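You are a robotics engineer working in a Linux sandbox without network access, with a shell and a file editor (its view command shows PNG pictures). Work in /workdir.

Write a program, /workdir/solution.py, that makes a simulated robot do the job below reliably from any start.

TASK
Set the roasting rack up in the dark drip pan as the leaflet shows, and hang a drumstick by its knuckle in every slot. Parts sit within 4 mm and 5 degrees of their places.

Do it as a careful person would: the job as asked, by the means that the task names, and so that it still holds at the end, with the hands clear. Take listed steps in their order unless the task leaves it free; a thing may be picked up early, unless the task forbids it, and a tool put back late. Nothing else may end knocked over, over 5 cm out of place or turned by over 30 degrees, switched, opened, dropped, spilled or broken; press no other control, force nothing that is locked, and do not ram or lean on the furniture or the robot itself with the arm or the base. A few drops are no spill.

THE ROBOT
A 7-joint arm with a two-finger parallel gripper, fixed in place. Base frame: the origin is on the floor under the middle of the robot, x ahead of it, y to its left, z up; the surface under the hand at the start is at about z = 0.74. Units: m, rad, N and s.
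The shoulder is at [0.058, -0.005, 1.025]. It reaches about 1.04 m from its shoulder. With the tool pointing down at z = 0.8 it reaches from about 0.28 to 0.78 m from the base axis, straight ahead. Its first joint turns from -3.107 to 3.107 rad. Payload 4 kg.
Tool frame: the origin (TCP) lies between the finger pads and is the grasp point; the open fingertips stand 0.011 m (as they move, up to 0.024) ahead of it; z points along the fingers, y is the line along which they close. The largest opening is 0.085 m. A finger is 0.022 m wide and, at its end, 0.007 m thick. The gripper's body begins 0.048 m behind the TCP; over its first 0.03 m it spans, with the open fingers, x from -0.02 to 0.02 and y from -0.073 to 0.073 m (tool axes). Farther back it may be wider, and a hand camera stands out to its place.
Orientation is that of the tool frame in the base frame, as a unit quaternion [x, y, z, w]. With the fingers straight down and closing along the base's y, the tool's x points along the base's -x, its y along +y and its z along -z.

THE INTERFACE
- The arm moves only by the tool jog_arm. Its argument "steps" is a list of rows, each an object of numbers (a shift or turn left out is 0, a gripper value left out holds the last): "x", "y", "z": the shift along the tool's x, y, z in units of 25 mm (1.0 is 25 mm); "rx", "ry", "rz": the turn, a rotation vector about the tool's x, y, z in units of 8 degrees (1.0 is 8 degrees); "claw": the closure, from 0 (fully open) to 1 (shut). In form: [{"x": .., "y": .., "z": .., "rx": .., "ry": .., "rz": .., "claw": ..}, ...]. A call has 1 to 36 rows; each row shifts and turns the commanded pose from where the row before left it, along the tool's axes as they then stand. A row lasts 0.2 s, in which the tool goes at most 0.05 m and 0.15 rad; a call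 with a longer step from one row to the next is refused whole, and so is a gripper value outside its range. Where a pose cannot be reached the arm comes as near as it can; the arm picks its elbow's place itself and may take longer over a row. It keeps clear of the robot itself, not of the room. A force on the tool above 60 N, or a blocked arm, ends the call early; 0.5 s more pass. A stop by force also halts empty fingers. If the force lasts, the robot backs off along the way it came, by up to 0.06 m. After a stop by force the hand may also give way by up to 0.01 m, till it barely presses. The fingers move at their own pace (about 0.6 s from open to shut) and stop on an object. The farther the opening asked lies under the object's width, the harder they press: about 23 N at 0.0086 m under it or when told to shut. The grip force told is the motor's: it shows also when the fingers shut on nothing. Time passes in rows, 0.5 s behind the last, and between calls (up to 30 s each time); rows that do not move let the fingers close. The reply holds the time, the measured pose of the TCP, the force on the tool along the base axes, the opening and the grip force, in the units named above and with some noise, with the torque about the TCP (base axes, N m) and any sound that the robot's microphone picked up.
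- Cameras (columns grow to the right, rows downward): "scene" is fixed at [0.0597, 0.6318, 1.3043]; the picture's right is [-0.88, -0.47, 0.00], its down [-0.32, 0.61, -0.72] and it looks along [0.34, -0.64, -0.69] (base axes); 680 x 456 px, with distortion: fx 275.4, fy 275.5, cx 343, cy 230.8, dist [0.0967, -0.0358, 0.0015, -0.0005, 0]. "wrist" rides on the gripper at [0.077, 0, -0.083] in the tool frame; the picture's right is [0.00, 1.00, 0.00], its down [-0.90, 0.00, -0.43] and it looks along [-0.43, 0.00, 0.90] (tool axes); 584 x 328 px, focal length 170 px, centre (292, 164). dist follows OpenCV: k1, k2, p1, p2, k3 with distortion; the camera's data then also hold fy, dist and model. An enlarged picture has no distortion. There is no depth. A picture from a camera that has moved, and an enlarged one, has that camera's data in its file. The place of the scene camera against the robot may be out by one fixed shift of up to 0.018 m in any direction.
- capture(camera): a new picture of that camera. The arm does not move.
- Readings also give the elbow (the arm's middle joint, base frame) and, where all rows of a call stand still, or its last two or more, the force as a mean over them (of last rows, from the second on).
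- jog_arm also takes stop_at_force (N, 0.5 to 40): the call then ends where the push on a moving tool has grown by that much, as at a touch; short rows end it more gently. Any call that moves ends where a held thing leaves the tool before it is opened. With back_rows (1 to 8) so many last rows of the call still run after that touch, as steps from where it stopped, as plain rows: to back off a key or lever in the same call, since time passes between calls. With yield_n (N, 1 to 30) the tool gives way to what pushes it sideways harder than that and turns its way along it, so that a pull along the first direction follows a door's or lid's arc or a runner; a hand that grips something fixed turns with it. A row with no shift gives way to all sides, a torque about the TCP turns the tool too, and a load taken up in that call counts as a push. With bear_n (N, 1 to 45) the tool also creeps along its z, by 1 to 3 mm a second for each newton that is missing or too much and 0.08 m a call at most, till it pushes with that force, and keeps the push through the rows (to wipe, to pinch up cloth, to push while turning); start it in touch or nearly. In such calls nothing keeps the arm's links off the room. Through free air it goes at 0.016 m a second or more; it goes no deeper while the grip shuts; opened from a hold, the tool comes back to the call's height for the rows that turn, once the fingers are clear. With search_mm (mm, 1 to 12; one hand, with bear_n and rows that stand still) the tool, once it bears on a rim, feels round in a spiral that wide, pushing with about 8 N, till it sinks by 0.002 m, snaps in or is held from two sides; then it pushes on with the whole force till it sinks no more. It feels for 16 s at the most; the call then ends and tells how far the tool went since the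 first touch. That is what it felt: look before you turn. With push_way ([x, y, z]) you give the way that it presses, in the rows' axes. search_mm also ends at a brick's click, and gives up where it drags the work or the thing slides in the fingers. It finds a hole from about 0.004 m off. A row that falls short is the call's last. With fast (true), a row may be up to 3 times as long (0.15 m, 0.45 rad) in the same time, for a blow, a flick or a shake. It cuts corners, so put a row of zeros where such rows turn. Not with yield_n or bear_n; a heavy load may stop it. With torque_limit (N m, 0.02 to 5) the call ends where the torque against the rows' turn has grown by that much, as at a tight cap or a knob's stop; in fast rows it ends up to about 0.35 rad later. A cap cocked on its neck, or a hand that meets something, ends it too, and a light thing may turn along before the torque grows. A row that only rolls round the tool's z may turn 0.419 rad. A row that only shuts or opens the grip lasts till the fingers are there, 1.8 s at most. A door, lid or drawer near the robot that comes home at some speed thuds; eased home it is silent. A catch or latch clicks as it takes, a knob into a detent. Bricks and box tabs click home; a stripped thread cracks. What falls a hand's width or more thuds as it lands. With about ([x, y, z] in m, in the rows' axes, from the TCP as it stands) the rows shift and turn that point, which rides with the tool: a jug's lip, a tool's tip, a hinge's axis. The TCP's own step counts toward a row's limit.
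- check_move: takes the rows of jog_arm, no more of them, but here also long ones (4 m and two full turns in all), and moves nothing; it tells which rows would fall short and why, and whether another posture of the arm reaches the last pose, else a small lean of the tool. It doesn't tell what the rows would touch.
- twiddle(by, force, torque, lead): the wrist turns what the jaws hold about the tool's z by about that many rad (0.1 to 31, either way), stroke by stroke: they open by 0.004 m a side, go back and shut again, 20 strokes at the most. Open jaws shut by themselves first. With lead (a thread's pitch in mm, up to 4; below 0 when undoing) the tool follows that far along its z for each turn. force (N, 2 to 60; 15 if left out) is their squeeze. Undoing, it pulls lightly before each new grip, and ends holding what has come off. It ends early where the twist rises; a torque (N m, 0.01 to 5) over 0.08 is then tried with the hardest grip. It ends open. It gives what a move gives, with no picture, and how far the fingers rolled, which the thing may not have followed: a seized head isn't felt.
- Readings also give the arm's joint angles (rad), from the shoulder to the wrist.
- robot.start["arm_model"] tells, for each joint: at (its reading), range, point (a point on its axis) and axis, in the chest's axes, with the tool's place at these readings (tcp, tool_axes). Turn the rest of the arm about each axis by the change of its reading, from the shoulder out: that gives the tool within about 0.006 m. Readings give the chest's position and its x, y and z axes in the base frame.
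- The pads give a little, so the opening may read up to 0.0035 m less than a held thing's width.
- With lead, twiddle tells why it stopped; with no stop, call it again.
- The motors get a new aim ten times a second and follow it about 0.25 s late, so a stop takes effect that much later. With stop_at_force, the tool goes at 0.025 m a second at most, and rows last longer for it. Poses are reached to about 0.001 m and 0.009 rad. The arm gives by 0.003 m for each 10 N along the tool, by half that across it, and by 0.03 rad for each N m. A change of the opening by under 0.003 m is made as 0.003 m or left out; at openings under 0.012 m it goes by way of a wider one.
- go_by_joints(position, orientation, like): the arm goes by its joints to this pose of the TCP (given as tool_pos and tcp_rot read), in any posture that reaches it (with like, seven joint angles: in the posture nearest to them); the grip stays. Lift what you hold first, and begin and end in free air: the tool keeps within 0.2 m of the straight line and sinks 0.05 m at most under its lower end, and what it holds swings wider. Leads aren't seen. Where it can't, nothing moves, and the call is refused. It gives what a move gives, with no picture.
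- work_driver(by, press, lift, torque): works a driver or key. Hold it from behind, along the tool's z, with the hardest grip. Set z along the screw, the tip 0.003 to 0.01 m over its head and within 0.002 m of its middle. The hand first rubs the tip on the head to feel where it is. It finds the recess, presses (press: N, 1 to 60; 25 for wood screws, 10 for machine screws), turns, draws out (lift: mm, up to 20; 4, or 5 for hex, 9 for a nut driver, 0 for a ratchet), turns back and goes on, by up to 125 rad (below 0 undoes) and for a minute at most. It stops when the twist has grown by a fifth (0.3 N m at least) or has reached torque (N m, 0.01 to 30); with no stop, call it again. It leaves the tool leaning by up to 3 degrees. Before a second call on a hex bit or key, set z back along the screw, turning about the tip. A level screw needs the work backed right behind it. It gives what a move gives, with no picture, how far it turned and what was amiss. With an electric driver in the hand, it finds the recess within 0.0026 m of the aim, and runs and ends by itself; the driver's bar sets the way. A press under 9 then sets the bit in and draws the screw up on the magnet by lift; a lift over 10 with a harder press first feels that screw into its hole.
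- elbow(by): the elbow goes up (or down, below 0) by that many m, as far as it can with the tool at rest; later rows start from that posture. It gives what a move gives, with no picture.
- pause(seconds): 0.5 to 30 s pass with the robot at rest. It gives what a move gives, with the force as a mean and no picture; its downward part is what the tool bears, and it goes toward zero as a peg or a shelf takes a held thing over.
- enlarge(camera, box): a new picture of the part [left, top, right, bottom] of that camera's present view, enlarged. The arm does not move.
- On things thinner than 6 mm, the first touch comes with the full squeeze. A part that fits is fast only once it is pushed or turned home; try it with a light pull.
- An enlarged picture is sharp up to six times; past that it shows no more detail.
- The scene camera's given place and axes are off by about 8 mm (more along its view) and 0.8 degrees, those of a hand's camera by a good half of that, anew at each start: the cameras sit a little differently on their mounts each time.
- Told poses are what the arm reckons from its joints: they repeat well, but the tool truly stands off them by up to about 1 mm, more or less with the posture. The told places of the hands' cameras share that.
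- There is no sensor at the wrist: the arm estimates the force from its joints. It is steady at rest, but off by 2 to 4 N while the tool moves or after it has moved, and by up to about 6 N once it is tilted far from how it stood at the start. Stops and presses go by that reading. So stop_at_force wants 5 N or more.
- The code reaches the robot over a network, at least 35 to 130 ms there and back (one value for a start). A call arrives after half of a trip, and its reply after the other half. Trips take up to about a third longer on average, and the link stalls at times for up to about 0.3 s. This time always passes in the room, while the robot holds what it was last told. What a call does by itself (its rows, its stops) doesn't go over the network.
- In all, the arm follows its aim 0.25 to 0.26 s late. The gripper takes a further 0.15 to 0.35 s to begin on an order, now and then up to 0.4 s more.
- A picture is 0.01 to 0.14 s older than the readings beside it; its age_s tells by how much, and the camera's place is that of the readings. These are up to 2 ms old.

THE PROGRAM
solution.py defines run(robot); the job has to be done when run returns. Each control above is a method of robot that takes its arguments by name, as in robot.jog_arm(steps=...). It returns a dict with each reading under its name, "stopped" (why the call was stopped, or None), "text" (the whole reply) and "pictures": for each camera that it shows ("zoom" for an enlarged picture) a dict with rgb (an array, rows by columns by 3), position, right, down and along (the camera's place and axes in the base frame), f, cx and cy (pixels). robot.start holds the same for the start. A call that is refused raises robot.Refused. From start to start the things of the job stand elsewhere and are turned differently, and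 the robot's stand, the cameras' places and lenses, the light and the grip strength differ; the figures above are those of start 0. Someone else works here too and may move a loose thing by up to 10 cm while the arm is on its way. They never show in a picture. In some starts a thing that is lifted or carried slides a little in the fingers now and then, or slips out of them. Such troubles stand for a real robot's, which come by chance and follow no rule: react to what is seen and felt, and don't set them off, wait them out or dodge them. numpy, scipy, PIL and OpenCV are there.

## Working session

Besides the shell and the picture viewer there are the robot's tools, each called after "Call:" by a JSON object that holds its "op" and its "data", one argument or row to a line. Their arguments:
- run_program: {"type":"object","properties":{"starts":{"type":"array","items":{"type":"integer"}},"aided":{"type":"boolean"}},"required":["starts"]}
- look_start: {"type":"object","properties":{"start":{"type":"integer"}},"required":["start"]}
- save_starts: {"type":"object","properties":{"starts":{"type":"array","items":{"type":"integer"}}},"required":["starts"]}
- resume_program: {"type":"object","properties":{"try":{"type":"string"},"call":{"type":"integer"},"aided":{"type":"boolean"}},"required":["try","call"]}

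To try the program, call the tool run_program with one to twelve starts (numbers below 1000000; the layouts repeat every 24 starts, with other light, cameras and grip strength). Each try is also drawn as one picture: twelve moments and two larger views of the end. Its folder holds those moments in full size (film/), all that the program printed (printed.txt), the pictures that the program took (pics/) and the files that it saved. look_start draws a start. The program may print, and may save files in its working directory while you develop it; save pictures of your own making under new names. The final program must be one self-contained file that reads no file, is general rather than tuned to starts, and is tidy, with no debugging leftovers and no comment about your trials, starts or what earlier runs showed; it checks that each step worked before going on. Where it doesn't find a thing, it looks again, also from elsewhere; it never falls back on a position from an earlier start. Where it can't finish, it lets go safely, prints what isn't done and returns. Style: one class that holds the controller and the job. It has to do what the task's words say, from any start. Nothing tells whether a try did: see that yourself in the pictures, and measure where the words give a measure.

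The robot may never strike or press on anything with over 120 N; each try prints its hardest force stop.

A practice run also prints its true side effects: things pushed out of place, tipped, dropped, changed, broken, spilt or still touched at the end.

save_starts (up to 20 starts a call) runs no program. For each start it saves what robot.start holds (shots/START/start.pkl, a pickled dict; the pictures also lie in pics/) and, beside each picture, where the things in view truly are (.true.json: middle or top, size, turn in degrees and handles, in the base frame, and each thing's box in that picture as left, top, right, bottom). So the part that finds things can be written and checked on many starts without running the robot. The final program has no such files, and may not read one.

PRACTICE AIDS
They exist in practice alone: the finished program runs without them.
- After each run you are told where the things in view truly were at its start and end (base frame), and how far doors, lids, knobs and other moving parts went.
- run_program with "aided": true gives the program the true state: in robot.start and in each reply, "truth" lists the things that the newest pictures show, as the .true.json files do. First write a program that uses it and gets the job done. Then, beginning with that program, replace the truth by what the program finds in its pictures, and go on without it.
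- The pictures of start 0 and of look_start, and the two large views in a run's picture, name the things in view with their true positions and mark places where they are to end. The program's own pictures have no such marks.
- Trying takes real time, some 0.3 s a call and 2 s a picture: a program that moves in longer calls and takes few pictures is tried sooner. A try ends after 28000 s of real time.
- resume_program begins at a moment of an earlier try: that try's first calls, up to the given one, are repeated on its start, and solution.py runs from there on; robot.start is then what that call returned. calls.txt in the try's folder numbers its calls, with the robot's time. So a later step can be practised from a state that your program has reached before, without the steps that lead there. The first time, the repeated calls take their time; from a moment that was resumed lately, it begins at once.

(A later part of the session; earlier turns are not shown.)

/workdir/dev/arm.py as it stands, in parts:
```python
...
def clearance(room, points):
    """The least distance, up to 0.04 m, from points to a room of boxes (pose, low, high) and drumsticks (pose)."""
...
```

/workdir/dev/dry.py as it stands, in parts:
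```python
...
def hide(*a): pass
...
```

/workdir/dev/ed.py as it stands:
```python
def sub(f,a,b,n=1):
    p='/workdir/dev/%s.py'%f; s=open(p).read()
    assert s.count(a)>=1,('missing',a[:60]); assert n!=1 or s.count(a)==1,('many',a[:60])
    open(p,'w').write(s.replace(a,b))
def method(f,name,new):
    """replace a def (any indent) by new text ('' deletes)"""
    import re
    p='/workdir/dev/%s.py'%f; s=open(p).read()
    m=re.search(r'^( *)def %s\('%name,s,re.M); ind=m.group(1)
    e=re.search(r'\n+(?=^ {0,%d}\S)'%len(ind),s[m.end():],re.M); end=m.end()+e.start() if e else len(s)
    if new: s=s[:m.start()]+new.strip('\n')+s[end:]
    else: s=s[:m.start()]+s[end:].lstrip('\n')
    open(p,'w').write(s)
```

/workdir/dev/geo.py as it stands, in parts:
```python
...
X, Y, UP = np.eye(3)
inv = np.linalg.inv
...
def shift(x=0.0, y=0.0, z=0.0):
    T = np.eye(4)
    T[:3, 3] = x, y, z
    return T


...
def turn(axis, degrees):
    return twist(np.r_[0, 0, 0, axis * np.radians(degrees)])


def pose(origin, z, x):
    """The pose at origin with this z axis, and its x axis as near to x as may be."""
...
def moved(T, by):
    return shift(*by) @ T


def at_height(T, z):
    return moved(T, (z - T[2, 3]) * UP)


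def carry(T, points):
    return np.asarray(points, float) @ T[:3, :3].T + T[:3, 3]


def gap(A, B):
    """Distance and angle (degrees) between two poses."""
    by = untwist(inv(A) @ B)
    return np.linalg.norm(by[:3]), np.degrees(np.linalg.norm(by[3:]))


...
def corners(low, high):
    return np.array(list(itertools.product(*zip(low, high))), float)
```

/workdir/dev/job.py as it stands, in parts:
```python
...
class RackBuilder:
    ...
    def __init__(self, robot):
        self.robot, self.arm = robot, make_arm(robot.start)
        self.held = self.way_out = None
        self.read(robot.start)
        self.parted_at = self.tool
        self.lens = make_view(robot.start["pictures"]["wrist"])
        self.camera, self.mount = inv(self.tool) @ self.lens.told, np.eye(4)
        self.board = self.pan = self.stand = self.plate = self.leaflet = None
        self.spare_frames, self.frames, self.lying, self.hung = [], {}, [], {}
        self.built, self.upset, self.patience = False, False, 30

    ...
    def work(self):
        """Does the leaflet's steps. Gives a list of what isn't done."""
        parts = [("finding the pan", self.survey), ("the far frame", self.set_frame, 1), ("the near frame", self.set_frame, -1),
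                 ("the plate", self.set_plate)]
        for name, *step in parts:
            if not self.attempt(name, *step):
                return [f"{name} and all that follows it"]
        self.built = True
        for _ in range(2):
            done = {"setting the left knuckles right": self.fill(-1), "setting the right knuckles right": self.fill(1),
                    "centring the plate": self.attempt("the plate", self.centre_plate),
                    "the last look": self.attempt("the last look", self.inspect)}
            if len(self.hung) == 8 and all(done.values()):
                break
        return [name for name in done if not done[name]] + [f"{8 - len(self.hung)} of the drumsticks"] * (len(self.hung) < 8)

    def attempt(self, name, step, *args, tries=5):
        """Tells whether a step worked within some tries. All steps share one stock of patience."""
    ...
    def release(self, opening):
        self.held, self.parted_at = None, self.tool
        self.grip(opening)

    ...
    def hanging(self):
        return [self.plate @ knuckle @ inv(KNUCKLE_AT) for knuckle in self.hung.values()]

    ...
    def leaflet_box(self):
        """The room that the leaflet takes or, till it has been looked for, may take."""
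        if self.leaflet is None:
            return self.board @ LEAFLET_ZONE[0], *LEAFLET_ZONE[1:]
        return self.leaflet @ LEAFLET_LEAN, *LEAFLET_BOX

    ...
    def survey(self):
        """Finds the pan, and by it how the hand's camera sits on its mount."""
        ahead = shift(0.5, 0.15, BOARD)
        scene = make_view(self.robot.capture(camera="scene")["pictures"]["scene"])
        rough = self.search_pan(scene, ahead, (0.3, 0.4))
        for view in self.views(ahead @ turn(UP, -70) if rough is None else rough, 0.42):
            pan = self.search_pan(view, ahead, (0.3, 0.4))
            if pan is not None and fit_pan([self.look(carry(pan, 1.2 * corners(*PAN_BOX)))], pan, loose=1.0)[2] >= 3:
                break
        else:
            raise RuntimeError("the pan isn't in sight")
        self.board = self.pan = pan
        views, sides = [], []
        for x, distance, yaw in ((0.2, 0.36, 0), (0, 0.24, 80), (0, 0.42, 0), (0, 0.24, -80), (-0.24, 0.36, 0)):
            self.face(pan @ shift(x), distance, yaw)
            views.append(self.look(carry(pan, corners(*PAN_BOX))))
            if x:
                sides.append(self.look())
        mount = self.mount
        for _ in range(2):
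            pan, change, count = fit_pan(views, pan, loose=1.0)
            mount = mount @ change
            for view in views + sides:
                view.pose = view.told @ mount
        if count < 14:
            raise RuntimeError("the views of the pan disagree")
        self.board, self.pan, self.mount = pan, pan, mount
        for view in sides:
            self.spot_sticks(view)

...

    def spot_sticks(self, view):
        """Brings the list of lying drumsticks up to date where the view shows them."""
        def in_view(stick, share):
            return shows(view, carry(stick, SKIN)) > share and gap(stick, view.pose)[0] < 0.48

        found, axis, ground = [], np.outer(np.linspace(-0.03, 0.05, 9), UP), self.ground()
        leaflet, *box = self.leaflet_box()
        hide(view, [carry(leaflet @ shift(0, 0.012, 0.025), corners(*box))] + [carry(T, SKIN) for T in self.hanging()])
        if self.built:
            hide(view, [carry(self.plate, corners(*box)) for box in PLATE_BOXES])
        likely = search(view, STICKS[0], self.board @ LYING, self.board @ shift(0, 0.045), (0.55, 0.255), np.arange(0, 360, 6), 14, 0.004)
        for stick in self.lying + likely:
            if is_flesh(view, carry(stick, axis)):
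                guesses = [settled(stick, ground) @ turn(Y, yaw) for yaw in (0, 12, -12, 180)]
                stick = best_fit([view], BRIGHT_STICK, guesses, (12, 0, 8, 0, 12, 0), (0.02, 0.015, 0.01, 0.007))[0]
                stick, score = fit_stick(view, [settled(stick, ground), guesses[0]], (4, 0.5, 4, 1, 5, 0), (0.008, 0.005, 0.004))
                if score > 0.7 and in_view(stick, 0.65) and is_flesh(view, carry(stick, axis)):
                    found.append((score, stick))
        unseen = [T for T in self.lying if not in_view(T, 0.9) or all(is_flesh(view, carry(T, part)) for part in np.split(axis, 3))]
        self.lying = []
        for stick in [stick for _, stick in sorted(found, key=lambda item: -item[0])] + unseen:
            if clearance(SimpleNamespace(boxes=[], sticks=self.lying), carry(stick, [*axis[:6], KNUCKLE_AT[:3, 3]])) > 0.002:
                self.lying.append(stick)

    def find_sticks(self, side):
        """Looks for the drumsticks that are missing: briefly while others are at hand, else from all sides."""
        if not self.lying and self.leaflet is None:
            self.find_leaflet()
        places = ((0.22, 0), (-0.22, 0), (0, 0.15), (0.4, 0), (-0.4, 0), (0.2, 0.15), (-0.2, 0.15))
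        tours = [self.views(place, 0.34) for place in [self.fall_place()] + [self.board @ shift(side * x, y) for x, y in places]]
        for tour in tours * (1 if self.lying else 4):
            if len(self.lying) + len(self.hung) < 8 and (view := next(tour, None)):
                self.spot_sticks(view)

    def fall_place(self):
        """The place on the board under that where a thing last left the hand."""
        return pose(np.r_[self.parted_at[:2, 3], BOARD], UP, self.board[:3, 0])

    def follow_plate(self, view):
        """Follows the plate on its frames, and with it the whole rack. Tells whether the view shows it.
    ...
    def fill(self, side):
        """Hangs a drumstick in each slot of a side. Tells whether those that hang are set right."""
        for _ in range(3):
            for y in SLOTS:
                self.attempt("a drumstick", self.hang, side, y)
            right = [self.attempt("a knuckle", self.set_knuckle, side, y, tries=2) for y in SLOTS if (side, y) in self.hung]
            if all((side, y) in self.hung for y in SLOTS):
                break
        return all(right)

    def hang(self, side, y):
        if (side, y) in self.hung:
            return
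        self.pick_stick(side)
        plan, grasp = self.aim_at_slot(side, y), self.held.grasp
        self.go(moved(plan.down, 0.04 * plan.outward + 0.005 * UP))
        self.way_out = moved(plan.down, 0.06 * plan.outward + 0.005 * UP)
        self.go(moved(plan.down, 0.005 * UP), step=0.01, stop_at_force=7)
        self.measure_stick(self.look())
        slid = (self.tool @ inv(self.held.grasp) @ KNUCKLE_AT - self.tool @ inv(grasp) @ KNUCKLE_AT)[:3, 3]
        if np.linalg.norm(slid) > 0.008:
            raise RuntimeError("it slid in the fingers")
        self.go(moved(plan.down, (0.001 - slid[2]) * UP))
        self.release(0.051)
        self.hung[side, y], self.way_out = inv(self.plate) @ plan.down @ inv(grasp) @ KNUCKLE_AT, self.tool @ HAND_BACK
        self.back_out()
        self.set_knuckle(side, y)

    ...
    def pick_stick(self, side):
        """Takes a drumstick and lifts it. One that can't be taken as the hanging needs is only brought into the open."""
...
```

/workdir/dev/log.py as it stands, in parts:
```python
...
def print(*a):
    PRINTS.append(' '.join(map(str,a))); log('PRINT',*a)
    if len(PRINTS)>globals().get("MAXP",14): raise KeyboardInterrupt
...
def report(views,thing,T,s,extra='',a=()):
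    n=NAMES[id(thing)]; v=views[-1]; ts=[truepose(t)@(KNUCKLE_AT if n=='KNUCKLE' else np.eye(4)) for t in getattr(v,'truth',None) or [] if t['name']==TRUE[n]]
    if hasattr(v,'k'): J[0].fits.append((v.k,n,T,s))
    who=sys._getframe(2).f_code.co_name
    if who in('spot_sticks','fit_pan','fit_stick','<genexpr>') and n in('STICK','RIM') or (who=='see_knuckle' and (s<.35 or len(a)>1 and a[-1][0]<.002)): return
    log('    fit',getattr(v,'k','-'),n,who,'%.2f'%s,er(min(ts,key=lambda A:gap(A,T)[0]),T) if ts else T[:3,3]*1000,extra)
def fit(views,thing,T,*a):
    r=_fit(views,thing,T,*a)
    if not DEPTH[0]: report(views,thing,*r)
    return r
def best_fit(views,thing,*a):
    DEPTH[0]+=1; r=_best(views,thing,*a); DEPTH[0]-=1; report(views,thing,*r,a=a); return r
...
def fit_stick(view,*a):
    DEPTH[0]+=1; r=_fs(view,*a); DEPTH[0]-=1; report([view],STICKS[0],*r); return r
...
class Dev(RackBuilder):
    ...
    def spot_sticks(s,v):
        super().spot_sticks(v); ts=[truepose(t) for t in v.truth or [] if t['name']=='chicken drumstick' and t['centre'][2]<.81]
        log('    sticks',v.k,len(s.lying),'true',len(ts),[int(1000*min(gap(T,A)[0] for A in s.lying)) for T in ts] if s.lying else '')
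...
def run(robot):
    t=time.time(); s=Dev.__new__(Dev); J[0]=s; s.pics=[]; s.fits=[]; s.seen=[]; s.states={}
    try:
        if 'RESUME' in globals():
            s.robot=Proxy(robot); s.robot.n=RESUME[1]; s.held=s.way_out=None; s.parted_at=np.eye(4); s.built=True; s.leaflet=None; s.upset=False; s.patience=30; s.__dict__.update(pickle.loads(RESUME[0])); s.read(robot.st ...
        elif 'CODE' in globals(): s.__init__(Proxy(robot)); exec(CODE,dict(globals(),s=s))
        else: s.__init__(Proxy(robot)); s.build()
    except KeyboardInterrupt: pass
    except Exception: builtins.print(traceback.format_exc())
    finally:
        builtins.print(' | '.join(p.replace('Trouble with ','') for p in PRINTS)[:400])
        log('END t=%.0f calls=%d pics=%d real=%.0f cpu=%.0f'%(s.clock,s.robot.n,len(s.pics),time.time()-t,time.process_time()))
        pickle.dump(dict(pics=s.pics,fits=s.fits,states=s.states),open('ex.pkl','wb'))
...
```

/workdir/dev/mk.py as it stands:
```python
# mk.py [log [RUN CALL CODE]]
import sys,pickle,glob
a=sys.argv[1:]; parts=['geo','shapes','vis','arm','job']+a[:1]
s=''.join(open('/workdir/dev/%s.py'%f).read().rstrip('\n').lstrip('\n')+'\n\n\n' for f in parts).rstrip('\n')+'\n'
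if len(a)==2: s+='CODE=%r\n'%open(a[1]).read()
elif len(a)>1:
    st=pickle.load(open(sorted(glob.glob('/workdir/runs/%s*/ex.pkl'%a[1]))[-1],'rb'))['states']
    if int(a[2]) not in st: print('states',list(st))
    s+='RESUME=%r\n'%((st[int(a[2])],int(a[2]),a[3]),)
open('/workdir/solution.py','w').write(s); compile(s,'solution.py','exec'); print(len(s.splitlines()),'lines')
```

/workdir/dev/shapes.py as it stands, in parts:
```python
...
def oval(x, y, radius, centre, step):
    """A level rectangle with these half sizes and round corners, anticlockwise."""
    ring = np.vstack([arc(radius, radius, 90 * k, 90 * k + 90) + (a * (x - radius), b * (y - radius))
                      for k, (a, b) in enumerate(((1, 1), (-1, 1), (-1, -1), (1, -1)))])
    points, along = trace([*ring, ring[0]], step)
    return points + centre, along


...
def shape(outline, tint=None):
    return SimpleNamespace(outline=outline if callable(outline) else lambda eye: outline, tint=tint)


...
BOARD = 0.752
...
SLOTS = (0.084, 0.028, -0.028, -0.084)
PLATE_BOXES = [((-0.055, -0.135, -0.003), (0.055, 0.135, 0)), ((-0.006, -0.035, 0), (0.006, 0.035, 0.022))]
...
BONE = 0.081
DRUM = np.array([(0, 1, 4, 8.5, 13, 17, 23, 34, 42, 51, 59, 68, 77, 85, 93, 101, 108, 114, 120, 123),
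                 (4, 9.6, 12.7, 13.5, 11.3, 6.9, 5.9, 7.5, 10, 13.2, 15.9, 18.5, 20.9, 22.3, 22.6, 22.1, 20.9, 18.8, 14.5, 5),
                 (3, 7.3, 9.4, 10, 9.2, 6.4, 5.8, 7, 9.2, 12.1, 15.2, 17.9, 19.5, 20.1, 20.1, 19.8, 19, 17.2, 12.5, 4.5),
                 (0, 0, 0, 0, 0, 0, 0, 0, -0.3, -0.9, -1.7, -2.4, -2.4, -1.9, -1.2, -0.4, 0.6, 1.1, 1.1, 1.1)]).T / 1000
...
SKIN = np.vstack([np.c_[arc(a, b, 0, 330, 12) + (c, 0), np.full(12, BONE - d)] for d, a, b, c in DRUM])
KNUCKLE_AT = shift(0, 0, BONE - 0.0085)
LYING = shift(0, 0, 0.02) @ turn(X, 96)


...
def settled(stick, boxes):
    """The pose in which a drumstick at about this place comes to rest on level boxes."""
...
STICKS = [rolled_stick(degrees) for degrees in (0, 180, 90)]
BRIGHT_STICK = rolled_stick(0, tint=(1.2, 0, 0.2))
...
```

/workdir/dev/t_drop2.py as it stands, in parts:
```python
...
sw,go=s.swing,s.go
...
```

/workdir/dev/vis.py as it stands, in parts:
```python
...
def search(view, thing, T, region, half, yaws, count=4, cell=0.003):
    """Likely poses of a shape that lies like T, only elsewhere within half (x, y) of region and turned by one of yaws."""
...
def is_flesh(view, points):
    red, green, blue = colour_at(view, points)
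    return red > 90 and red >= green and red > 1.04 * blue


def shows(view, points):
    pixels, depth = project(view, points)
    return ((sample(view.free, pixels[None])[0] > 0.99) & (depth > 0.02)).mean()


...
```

View /workdir/m1.png

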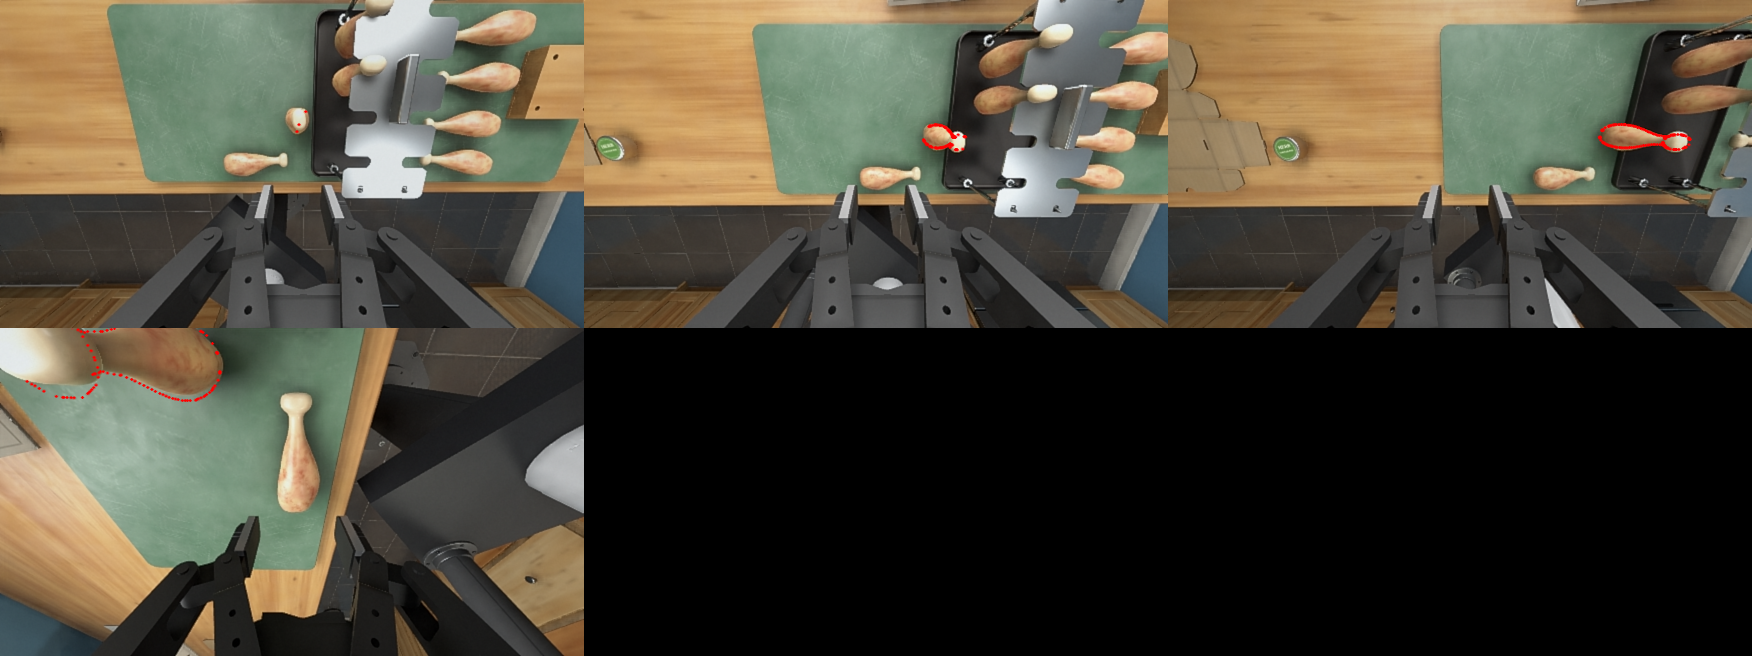

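```bash
cd /workdir; cat dev/t_drop2.py; python - <<'E'
import sys; sys.path.insert(0,'/workdir/dev')
from ed import *
sub('shapes','''LYING = shift(0, 0, 0.02) @ turn(X, 96)
''','''LYING, UPRIGHT = shift(0, 0, 0.02) @ turn(X, 96), shift(0, 0, DRUM[-1, 0] - BONE)
GIRTH = shape(oval(0.0215, 0.0215, 0.0215, (0, 0, 0), 0.003))
''')
method('job','spot_sticks','''
    def spot_sticks(self, view):
        """Brings the list of loose drumsticks up to date where the view shows them."""
        def in_view(stick, share):
            return shows(view, carry(stick, SKIN)) > share and gap(stick, view.pose)[0] < 0.48

        leaflet, *box = self.leaflet_box()
        hide(view, [carry(leaflet @ shift(0, 0.012, 0.025), corners(*box))] + [carry(T, SKIN) for T in self.hanging()])
        fits = []
        if self.built:
            hide(view, [carry(self.plate, corners(*box)) for box in PLATE_BOXES])
            fits += self.fit_upright_sticks(view)
        fits += self.fit_lying_sticks(view)
        found = [stick for stick, score in sorted(fits, key=lambda item: -item[1])
                 if score > 0.7 and in_view(stick, 0.65) and is_flesh(view, carry(stick, SPINE))]
        unseen = [T for T in self.lying
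                  if not in_view(T, 0.9) or all(is_flesh(view, carry(T, part)) for part in np.split(SPINE, 3))]
        self.lying = []
        for stick in found + unseen:
            if clearance(SimpleNamespace(boxes=[], sticks=self.lying), carry(stick, [*SPINE[:6], KNUCKLE_AT[:3, 3]])) > 0.002:
                self.lying.append(stick)

    def fit_lying_sticks(self, view):
        ground, region = self.ground(), self.board @ shift(0, 0.045)
        likely = search(view, STICKS[0], self.board @ LYING, region, (0.55, 0.255), np.arange(0, 360, 6), 14, 0.004)
        for stick in self.lying + likely:
            if is_flesh(view, carry(stick, SPINE)):
                guesses = [settled(stick, ground) @ turn(Y, yaw) for yaw in (0, 12, -12, 180)]
                stick = best_fit([view], BRIGHT_STICK, guesses, (12, 0, 8, 0, 12, 0), (0.02, 0.015, 0.01, 0.007))[0]
                yield fit_stick(view, [settled(stick, ground), guesses[0]], (4, 0.5, 4, 1, 5, 0), (0.008, 0.005, 0.004))

    def fit_upright_sticks(self, view):
        """A drumstick that slips out while it is held upright may land on its thick end and stay so."""
        place = self.fall_place()
        upright = self.board @ UPRIGHT @ turn(UP, -90 * np.sign(carry(inv(self.pan), place[:3, 3])[0]))
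        for stick in search(view, GIRTH, upright, place, (0.06, 0.06), [0], 3):
            stick = fit([view], BRIGHT_STICK, stick, (10, 10, 0, 0, 0, 0), (0.015, 0.01, 0.007))[0]
            yield fit_stick(view, [stick], (3, 3, 1, 0, 0, 0), (0.006, 0.004, 0.003))
''')
sub('shapes','''KNUCKLE_AT = shift(0, 0, BONE - 0.0085)
''','''SPINE, KNUCKLE_AT = np.outer(np.linspace(-0.03, 0.05, 9), UP), shift(0, 0, BONE - 0.0085)
''')
sub('job','''        for tour in tours * (1 if self.lying else 4):
            if len(self.lying) + len(self.hung) < 8 and (view := next(tour, None)):
                self.spot_sticks(view)
''','''        for tour in tours * (1 if self.lying else 4):
            if len(self.lying) + len(self.hung) < 8 and (view := next(tour, None)):
                self.spot_sticks(view)
        self.none_left = not self.lying
''')
sub('job','''        if (side, y) in self.hung:
            return
        self.pick_stick(side)
''','''        if (side, y) in self.hung or self.none_left:
            return
        self.pick_stick(side)
''')
sub('job','''        for _ in range(2):
            done = {''','''        for _ in range(2):
            self.none_left = False
            done = {''')
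sub('job','''self.built, self.upset, self.patience = False, False, 30''','''self.built = self.none_left = self.upset = False
        self.patience = 30''')
sub('job','''            if all((side, y) in self.hung for y in SLOTS):
                break''','''            if self.none_left or all((side, y) in self.hung for y in SLOTS):
                break''')
sub('log',"s.upset=False;","s.upset=s.none_left=False;")
sub('log',"who in('spot_sticks',","who in('spot_sticks','fit_lying_sticks','fit_upright_sticks',")
sub('log',"t['centre'][2]<.81]","t['centre'][2]<.82]")
E
cat > dev/t_up.py <<'E'
for name,*step in [("pan",s.survey),("far",s.set_frame,1),("near",s.set_frame,-1),("plate",s.set_plate)]: s.attempt(name,*step)
s.built=True; todo={(-1,.084),(-1,.028),(1,.084)}
def aim(side,y,s=s,todo=todo,old=s.aim_at_slot):
    plan=old(side,y)
    if (side,y) in todo:
        todo.discard((side,y)); T=s.tool@inv(s.held.grasp)
        U=at_height(pose(T[:3,3],UP,T[:3,0]),BOARD+.042+.022); U=moved(U,side*.012*s.pan[:3,0]); s.go(U@s.held.grasp); s.release(.05); raise RuntimeError('INJECT upright')
    return plan
s.aim_at_slot=aim
for slot in ((-1,.084),(-1,.028),(1,.084)): s.attempt('stick',s.hang,*slot)
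print('hung',len(s.hung))
E
python dev/mk.py log dev/t_up.py
```

```text
import __main__
run.__globals__['MAXP']=26
rng=np.random.default_rng(int(s.robot.start['pictures']['wrist']['rgb'].sum()))
n=[0]
def slip():
    n[0]+=1; log('    DROP at',np.rint(1000*carry(inv(s.pan),s.tool[:3,3])),'lean %.0f'%np.degrees(np.arccos(-s.tool[2,2])))
    h=s.held; s.held=None; s.grip(s.width+0.012); s.robot.pause(seconds=1); s.grip(0.0365); s.held=h
    if s.width>0.0385: log('    still held'); return
    s.held=None; s.parted_at=s.tool; raise RuntimeError('(drop)')
sw,go=s.swing,s.go
def swing(q,*a):
    if s.held and s.held.body is SKIN and not a and n[0]<5 and rng.random()<0.13:
        sw(s.joints+(q-s.joints)*rng.uniform(0.05,1)); slip()
    sw(q,*a)
def go2(*w,**k):
    if s.held and s.held.body is SKIN and n[0]<5 and sys._getframe(1).f_code.co_name=='hang' and rng.random()<0.05:
        go(between(s.tool,w[-1],rng.uniform(.1,.9)),**k); slip()
    go(*w,**k)
s.swing,s.go=swing,go2
s.build()
1683 lines
```

Call:
{"op": "run_program", "data": {
  "starts": [123,148,149],
  "aided": true
}}

```text
start 123: the program ran to its end; ended at 641 s after 355 calls; force stops 0; side effects: none; picture: runs/049_start123/film.png
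truly, at the start (base frame, m): dark drip pan middle [0.549, 0.345, 0.767], turned -46.0 degrees; steel leg frame middle [0.783, 0.085, 0.824], turned -46.0 degrees; steel leg frame middle [0.841, 0.14, 0.824], turned -46.0 degrees; slotted steel plate middle [0.223, 0.649, 0.764], turned -52.0 degrees; chicken drumstick middle [0.334, 0.408, 0.77], turned 47.0 degrees; chicken drumstick middle [0.391, 0.455, 0.77], turned 44.0 degrees; chicken drumstick middle [0.441, 0.505, 0.77], turned 40.0 degrees; chicken drumstick middle [0.501, 0.558, 0.77], turned 43.0 degrees; chicken drumstick middle [0.606, 0.128, 0.77], turned -141.0 degrees; chicken drumstick middle [0.651, 0.182, 0.77], turned -135.0 degrees; chicken drumstick middle [0.712, 0.231, 0.77], turned -137.0 degrees; chicken drumstick middle [0.763, 0.281, 0.77], turned -132.0 degrees; green cutting board middle [0.549, 0.345, 0.746], turned -46.0 degrees
truly, at the end (base frame, m): dark drip pan middle [0.549, 0.347, 0.767], turned -46.0 degrees; steel leg frame middle [0.638, 0.431, 0.822], turned -46.0 degrees; steel leg frame middle [0.46, 0.263, 0.822], turned -46.0 degrees; slotted steel plate middle [0.55, 0.347, 0.89], turned -47.0 degrees; chicken drumstick middle [0.546, 0.392, 0.834], turned -46.0 degrees; chicken drumstick middle [0.391, 0.455, 0.77], turned 45.0 degrees; chicken drumstick middle [0.434, 0.464, 0.77], turned 29.0 degrees; chicken drumstick middle [0.589, 0.431, 0.834], turned -47.0 degrees; chicken drumstick middle [0.606, 0.129, 0.77], turned -141.0 degrees; chicken drumstick middle [0.651, 0.183, 0.77], turned -135.0 degrees; chicken drumstick middle [0.714, 0.232, 0.77], turned -137.0 degrees; chicken drumstick middle [0.639, 0.377, 0.834], turned -139.0 degrees; green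 cutting board middle [0.549, 0.346, 0.746], turned -46.0 degrees; drumstick rack leaflet middle [0.779, 0.631, 0.873], turned -46.0 degrees; frame stand middle [0.813, 0.114, 0.767], turned -46.0 degrees
stick: stopped in row 5: the arm was blocked (hand on something outside); the commanded pose is now the measured one | stick: the arm fell short | stick: the arm fell short | stick: there is no free way | hung 3

start 148: the program ran to its end; ended at 241 s after 127 calls; force stops 0; side effects: none; picture: runs/049_start148/film.png
truly, at the start (base frame, m): dark drip pan middle [0.561, 0.19, 0.767], turned -46.0 degrees; steel leg frame middle [0.797, -0.068, 0.824], turned -46.0 degrees; steel leg frame middle [0.854, -0.012, 0.824], turned -46.0 degrees; slotted steel plate middle [0.291, 0.526, 0.764], turned 21.0 degrees; chicken drumstick middle [0.346, 0.251, 0.77], turned 47.0 degrees; chicken drumstick middle [0.402, 0.299, 0.77], turned 45.0 degrees; chicken drumstick middle [0.452, 0.349, 0.77], turned 40.0 degrees; chicken drumstick middle [0.511, 0.402, 0.77], turned 43.0 degrees; chicken drumstick middle [0.62, -0.026, 0.77], turned -140.0 degrees; chicken drumstick middle [0.664, 0.028, 0.77], turned -134.0 degrees; chicken drumstick middle [0.725, 0.078, 0.77], turned -136.0 degrees; chicken drumstick middle [0.775, 0.128, 0.77], turned -132.0 degrees; green cutting board middle [0.561, 0.19, 0.746], turned -46.0 degrees
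truly, at the end (base frame, m): dark drip pan middle [0.561, 0.19, 0.767], turned -46.0 degrees; steel leg frame middle [0.474, 0.104, 0.822], turned -46.0 degrees; steel leg frame middle [0.648, 0.276, 0.822], turned -46.0 degrees; slotted steel plate middle [0.562, 0.19, 0.891], turned -46.0 degrees; chicken drumstick middle [0.346, 0.251, 0.77], turned 47.0 degrees; chicken drumstick middle [0.402, 0.299, 0.77], turned 45.0 degrees; chicken drumstick middle [0.448, 0.342, 0.77], turned 53.0 degrees; chicken drumstick middle [0.538, 0.346, 0.813], turned 53.0 degrees; chicken drumstick middle [0.62, -0.026, 0.77], turned -140.0 degrees; chicken drumstick middle [0.664, 0.028, 0.77], turned -134.0 degrees; chicken drumstick middle [0.725, 0.078, 0.77], turned -136.0 degrees; chicken drumstick middle [0.775, 0.128, 0.77], turned -132.0 degrees; drumstick rack leaflet middle [0.707, 0.45, 0.873], turned -42.0 degrees; green cutting board middle [0.561, 0.19, 0.746], turned -46.0 degrees
n attempt
    step(*args)
    ~~~~^^^^^^^
  File "solution.py", line 1644, in g
    return f(s,*a,**k)
  File "solution.py", line 1367, in hang
    self.pick_stick(side)
    ~~~~~~~~~~~~~~~^^^^^^
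  File "solution.py", line 1404, in pick_stick
    self.spot_sticks(self.look())
    ~~~~~~~~~~~~~~~~^^^^^^^^^^^^^
  File "solution.py", line 1616, in spot_sticks
    super().spot_sticks(v); ts=[truepose(t) for t in v.truth or [] if t['name']=='chicken drumstick' and t['centre'][2]<.82]
    ~~~~~~~~~~~~~~~~~~~^^^
  File "solution.py", line 1048, in spot_sticks
    fits += self.fit_lying_sticks(view)
  File "solution.py", line 1064, in fit_lying_sticks
    stick = best_fit([view], BRIGHT_STICK, guesses, (12, 0, 8, 0, 12, 0), (0.02, 0.015, 0.01, 0.007))[0]
            ~~~~~~~~^^^^^^^^^^^^^^^^^^^^^^^^^^^^^^^^^^^^^^^^^^^^^^^^^^^^^^^^^^^^^^^^^^^^^^^^^^^^^^^^^
  File "solution.py", line 1594, in best_fit
    DEPTH[0]+=1; r=_best(views,thing,*a); DEPTH[0]-=1; report(views,thing,*r,a=a); return r
                   ~~~~~^^^^^^^^^^^^^^^^
  File "solution.py", line 391, in best_fit
    return max((fit(views, thing, T, spread, reaches) for T in guesses), key=worth)
  File "solution.py", line 391, in <genexpr>
    return max((fit(views, thing, T, spread, reaches) for T in guesses), key=worth)
                ~~~^^^^^^^^^^^^^^^^^^^^^^^^^^^^^^^^^^
  File "solution.py", line 1590, in fit
    r=_fit(views,thing,T,*a)
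  File "solution.py", line 333, in fit
    found = [e for e in (edges(view, thing, T @ twist(by * spread), reach) for view in views) if e]
                        ^^^^^^^^^^^^^^^^^^^^^^^^^^^^^^^^^^^^^^^^^^^^^^^^^^^^^^^^^^^^^^^^^^^^^
  File "solution.py", line 333, in <genexpr>
    found = [e for e in (edges(view, thing, T @ twist(by * spread), reach) for view in views) if e]
                         ~~~~~^^^^^^^^^^^^^^^^^^^^^^^^^^^^^^^^^^^^^^^^^^^^
  File "solution.py", line 298, in edges
    points, along = thing.outline(carry(inv(T), view.pose[:3, 3]))
                                        ~~~^^^
    ainv = _umath_linalg.inv(a, signature=signature)
    raise LinAlgError("Singular matrix")
numpy.linalg.LinAlgError: Singular matrix

stick: INJECT upright

start 149: the program ran to its end; ended at 832 s after 481 calls; force stops 0; side effects: dr stick7 broken; picture: runs/049_start149/film.png
truly, at the start (base frame, m): dark drip pan middle [0.523, 0.24, 0.767], turned -46.0 degrees; steel leg frame middle [0.759, -0.019, 0.824], turned -46.0 degrees; steel leg frame middle [0.816, 0.036, 0.824], turned -46.0 degrees; slotted steel plate middle [0.245, 0.497, 0.764], turned -28.0 degrees; chicken drumstick middle [0.309, 0.302, 0.77], turned 47.0 degrees; chicken drumstick middle [0.364, 0.349, 0.77], turned 44.0 degrees; chicken drumstick middle [0.415, 0.399, 0.77], turned 40.0 degrees; chicken drumstick middle [0.474, 0.452, 0.77], turned 43.0 degrees; chicken drumstick middle [0.582, 0.023, 0.77], turned -140.0 degrees; chicken drumstick middle [0.626, 0.077, 0.77], turned -134.0 degrees; chicken drumstick middle [0.687, 0.127, 0.77], turned -136.0 degrees; chicken drumstick middle [0.737, 0.177, 0.77], turned -132.0 degrees; green cutting board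 middle [0.523, 0.24, 0.746], turned -46.0 degrees
truly, at the end (base frame, m): dark drip pan middle [0.559, 0.211, 0.767], turned -60.0 degrees; steel leg frame middle [0.453, 0.15, 0.822], turned -60.0 degrees; steel leg frame middle [0.664, 0.273, 0.822], turned -60.0 degrees; slotted steel plate middle [0.559, 0.211, 0.89], turned -60.0 degrees; chicken drumstick middle [0.309, 0.302, 0.77], turned 47.0 degrees; chicken drumstick middle [0.365, 0.349, 0.77], turned 44.0 degrees; chicken drumstick middle [0.423, 0.41, 0.77], turned 47.0 degrees; chicken drumstick middle [0.601, 0.294, 0.834], turned 126.0 degrees; chicken drumstick middle [0.582, 0.023, 0.77], turned -140.0 degrees; chicken drumstick middle [0.685, 0.169, 0.778], turned -158.0 degrees; chicken drumstick middle [0.689, -0.045, 0.77], turned 45.0 degrees; chicken drumstick middle [0.465, 0.457, 0.77], turned 44.0 degrees; frame stand middle [0.789, 0.01, 0.767], turned -45.0 degrees; green cutting board middle [0.523, 0.24, 0.746], turned -46.0 degrees; drumstick rack leaflet middle [0.808, 0.433, 0.873], turned -40.0 degrees
cks(v); ts=[truepose(t) for t in v.truth or [] if t['name']=='chicken drumstick' and t['centre'][2]<.82]
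    ~~~~~~~~~~~~~~~~~~~^^^
  File "solution.py", line 1048, in spot_sticks
    fits += self.fit_lying_sticks(view)
  File "solution.py", line 1064, in fit_lying_sticks
    stick = best_fit([view], BRIGHT_STICK, guesses, (12, 0, 8, 0, 12, 0), (0.02, 0.015, 0.01, 0.007))[0]
            ~~~~~~~~^^^^^^^^^^^^^^^^^^^^^^^^^^^^^^^^^^^^^^^^^^^^^^^^^^^^^^^^^^^^^^^^^^^^^^^^^^^^^^^^^
  File "solution.py", line 1594, in best_fit
    DEPTH[0]+=1; r=_best(views,thing,*a); DEPTH[0]-=1; report(views,thing,*r,a=a); return r
                   ~~~~~^^^^^^^^^^^^^^^^
  File "solution.py", line 391, in best_fit
    return max((fit(views, thing, T, spread, reaches) for T in guesses), key=worth)
  File "solution.py", line 391, in <genexpr>
    return max((fit(views, thing, T, spread, reaches) for T in guesses), key=worth)
                ~~~^^^^^^^^^^^^^^^^^^^^^^^^^^^^^^^^^^
  File "solution.py", line 1590, in fit
    r=_fit(views,thing,T,*a)
  File "solution.py", line 333, in fit
    found = [e for e in (edges(view, thing, T @ twist(by * spread), reach) for view in views) if e]
                        ^^^^^^^^^^^^^^^^^^^^^^^^^^^^^^^^^^^^^^^^^^^^^^^^^^^^^^^^^^^^^^^^^^^^^
  File "solution.py", line 333, in <genexpr>
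    found = [e for e in (edges(view, thing, T @ twist(by * spread), reach) for view in views) if e]
                         ~~~~~^^^^^^^^^^^^^^^^^^^^^^^^^^^^^^^^^^^^^^^^^^^^
  File "solution.py", line 298, in edges
    points, along = thing.outline(carry(inv(T), view.pose[:3, 3]))
                                        ~~~^^^
    ainv = _umath_linalg.inv(a, signature=signature)
    raise LinAlgError("Singular matrix")
numpy.linalg.LinAlgError: Singular matrix

stick: it slipped out of the fingers | stick: INJECT upright | stick: it lay badly and has to be laid down anew | stick: it can't be hung as it is held | stick: it doesn't stay in its place | stick: it lay badly and has to be laid down anew | stick: it lay badly and has to be laid down anew | stick: it lay badly and has to be laid down anew | stick: it can't be hung as it is held | stick: the arm
```

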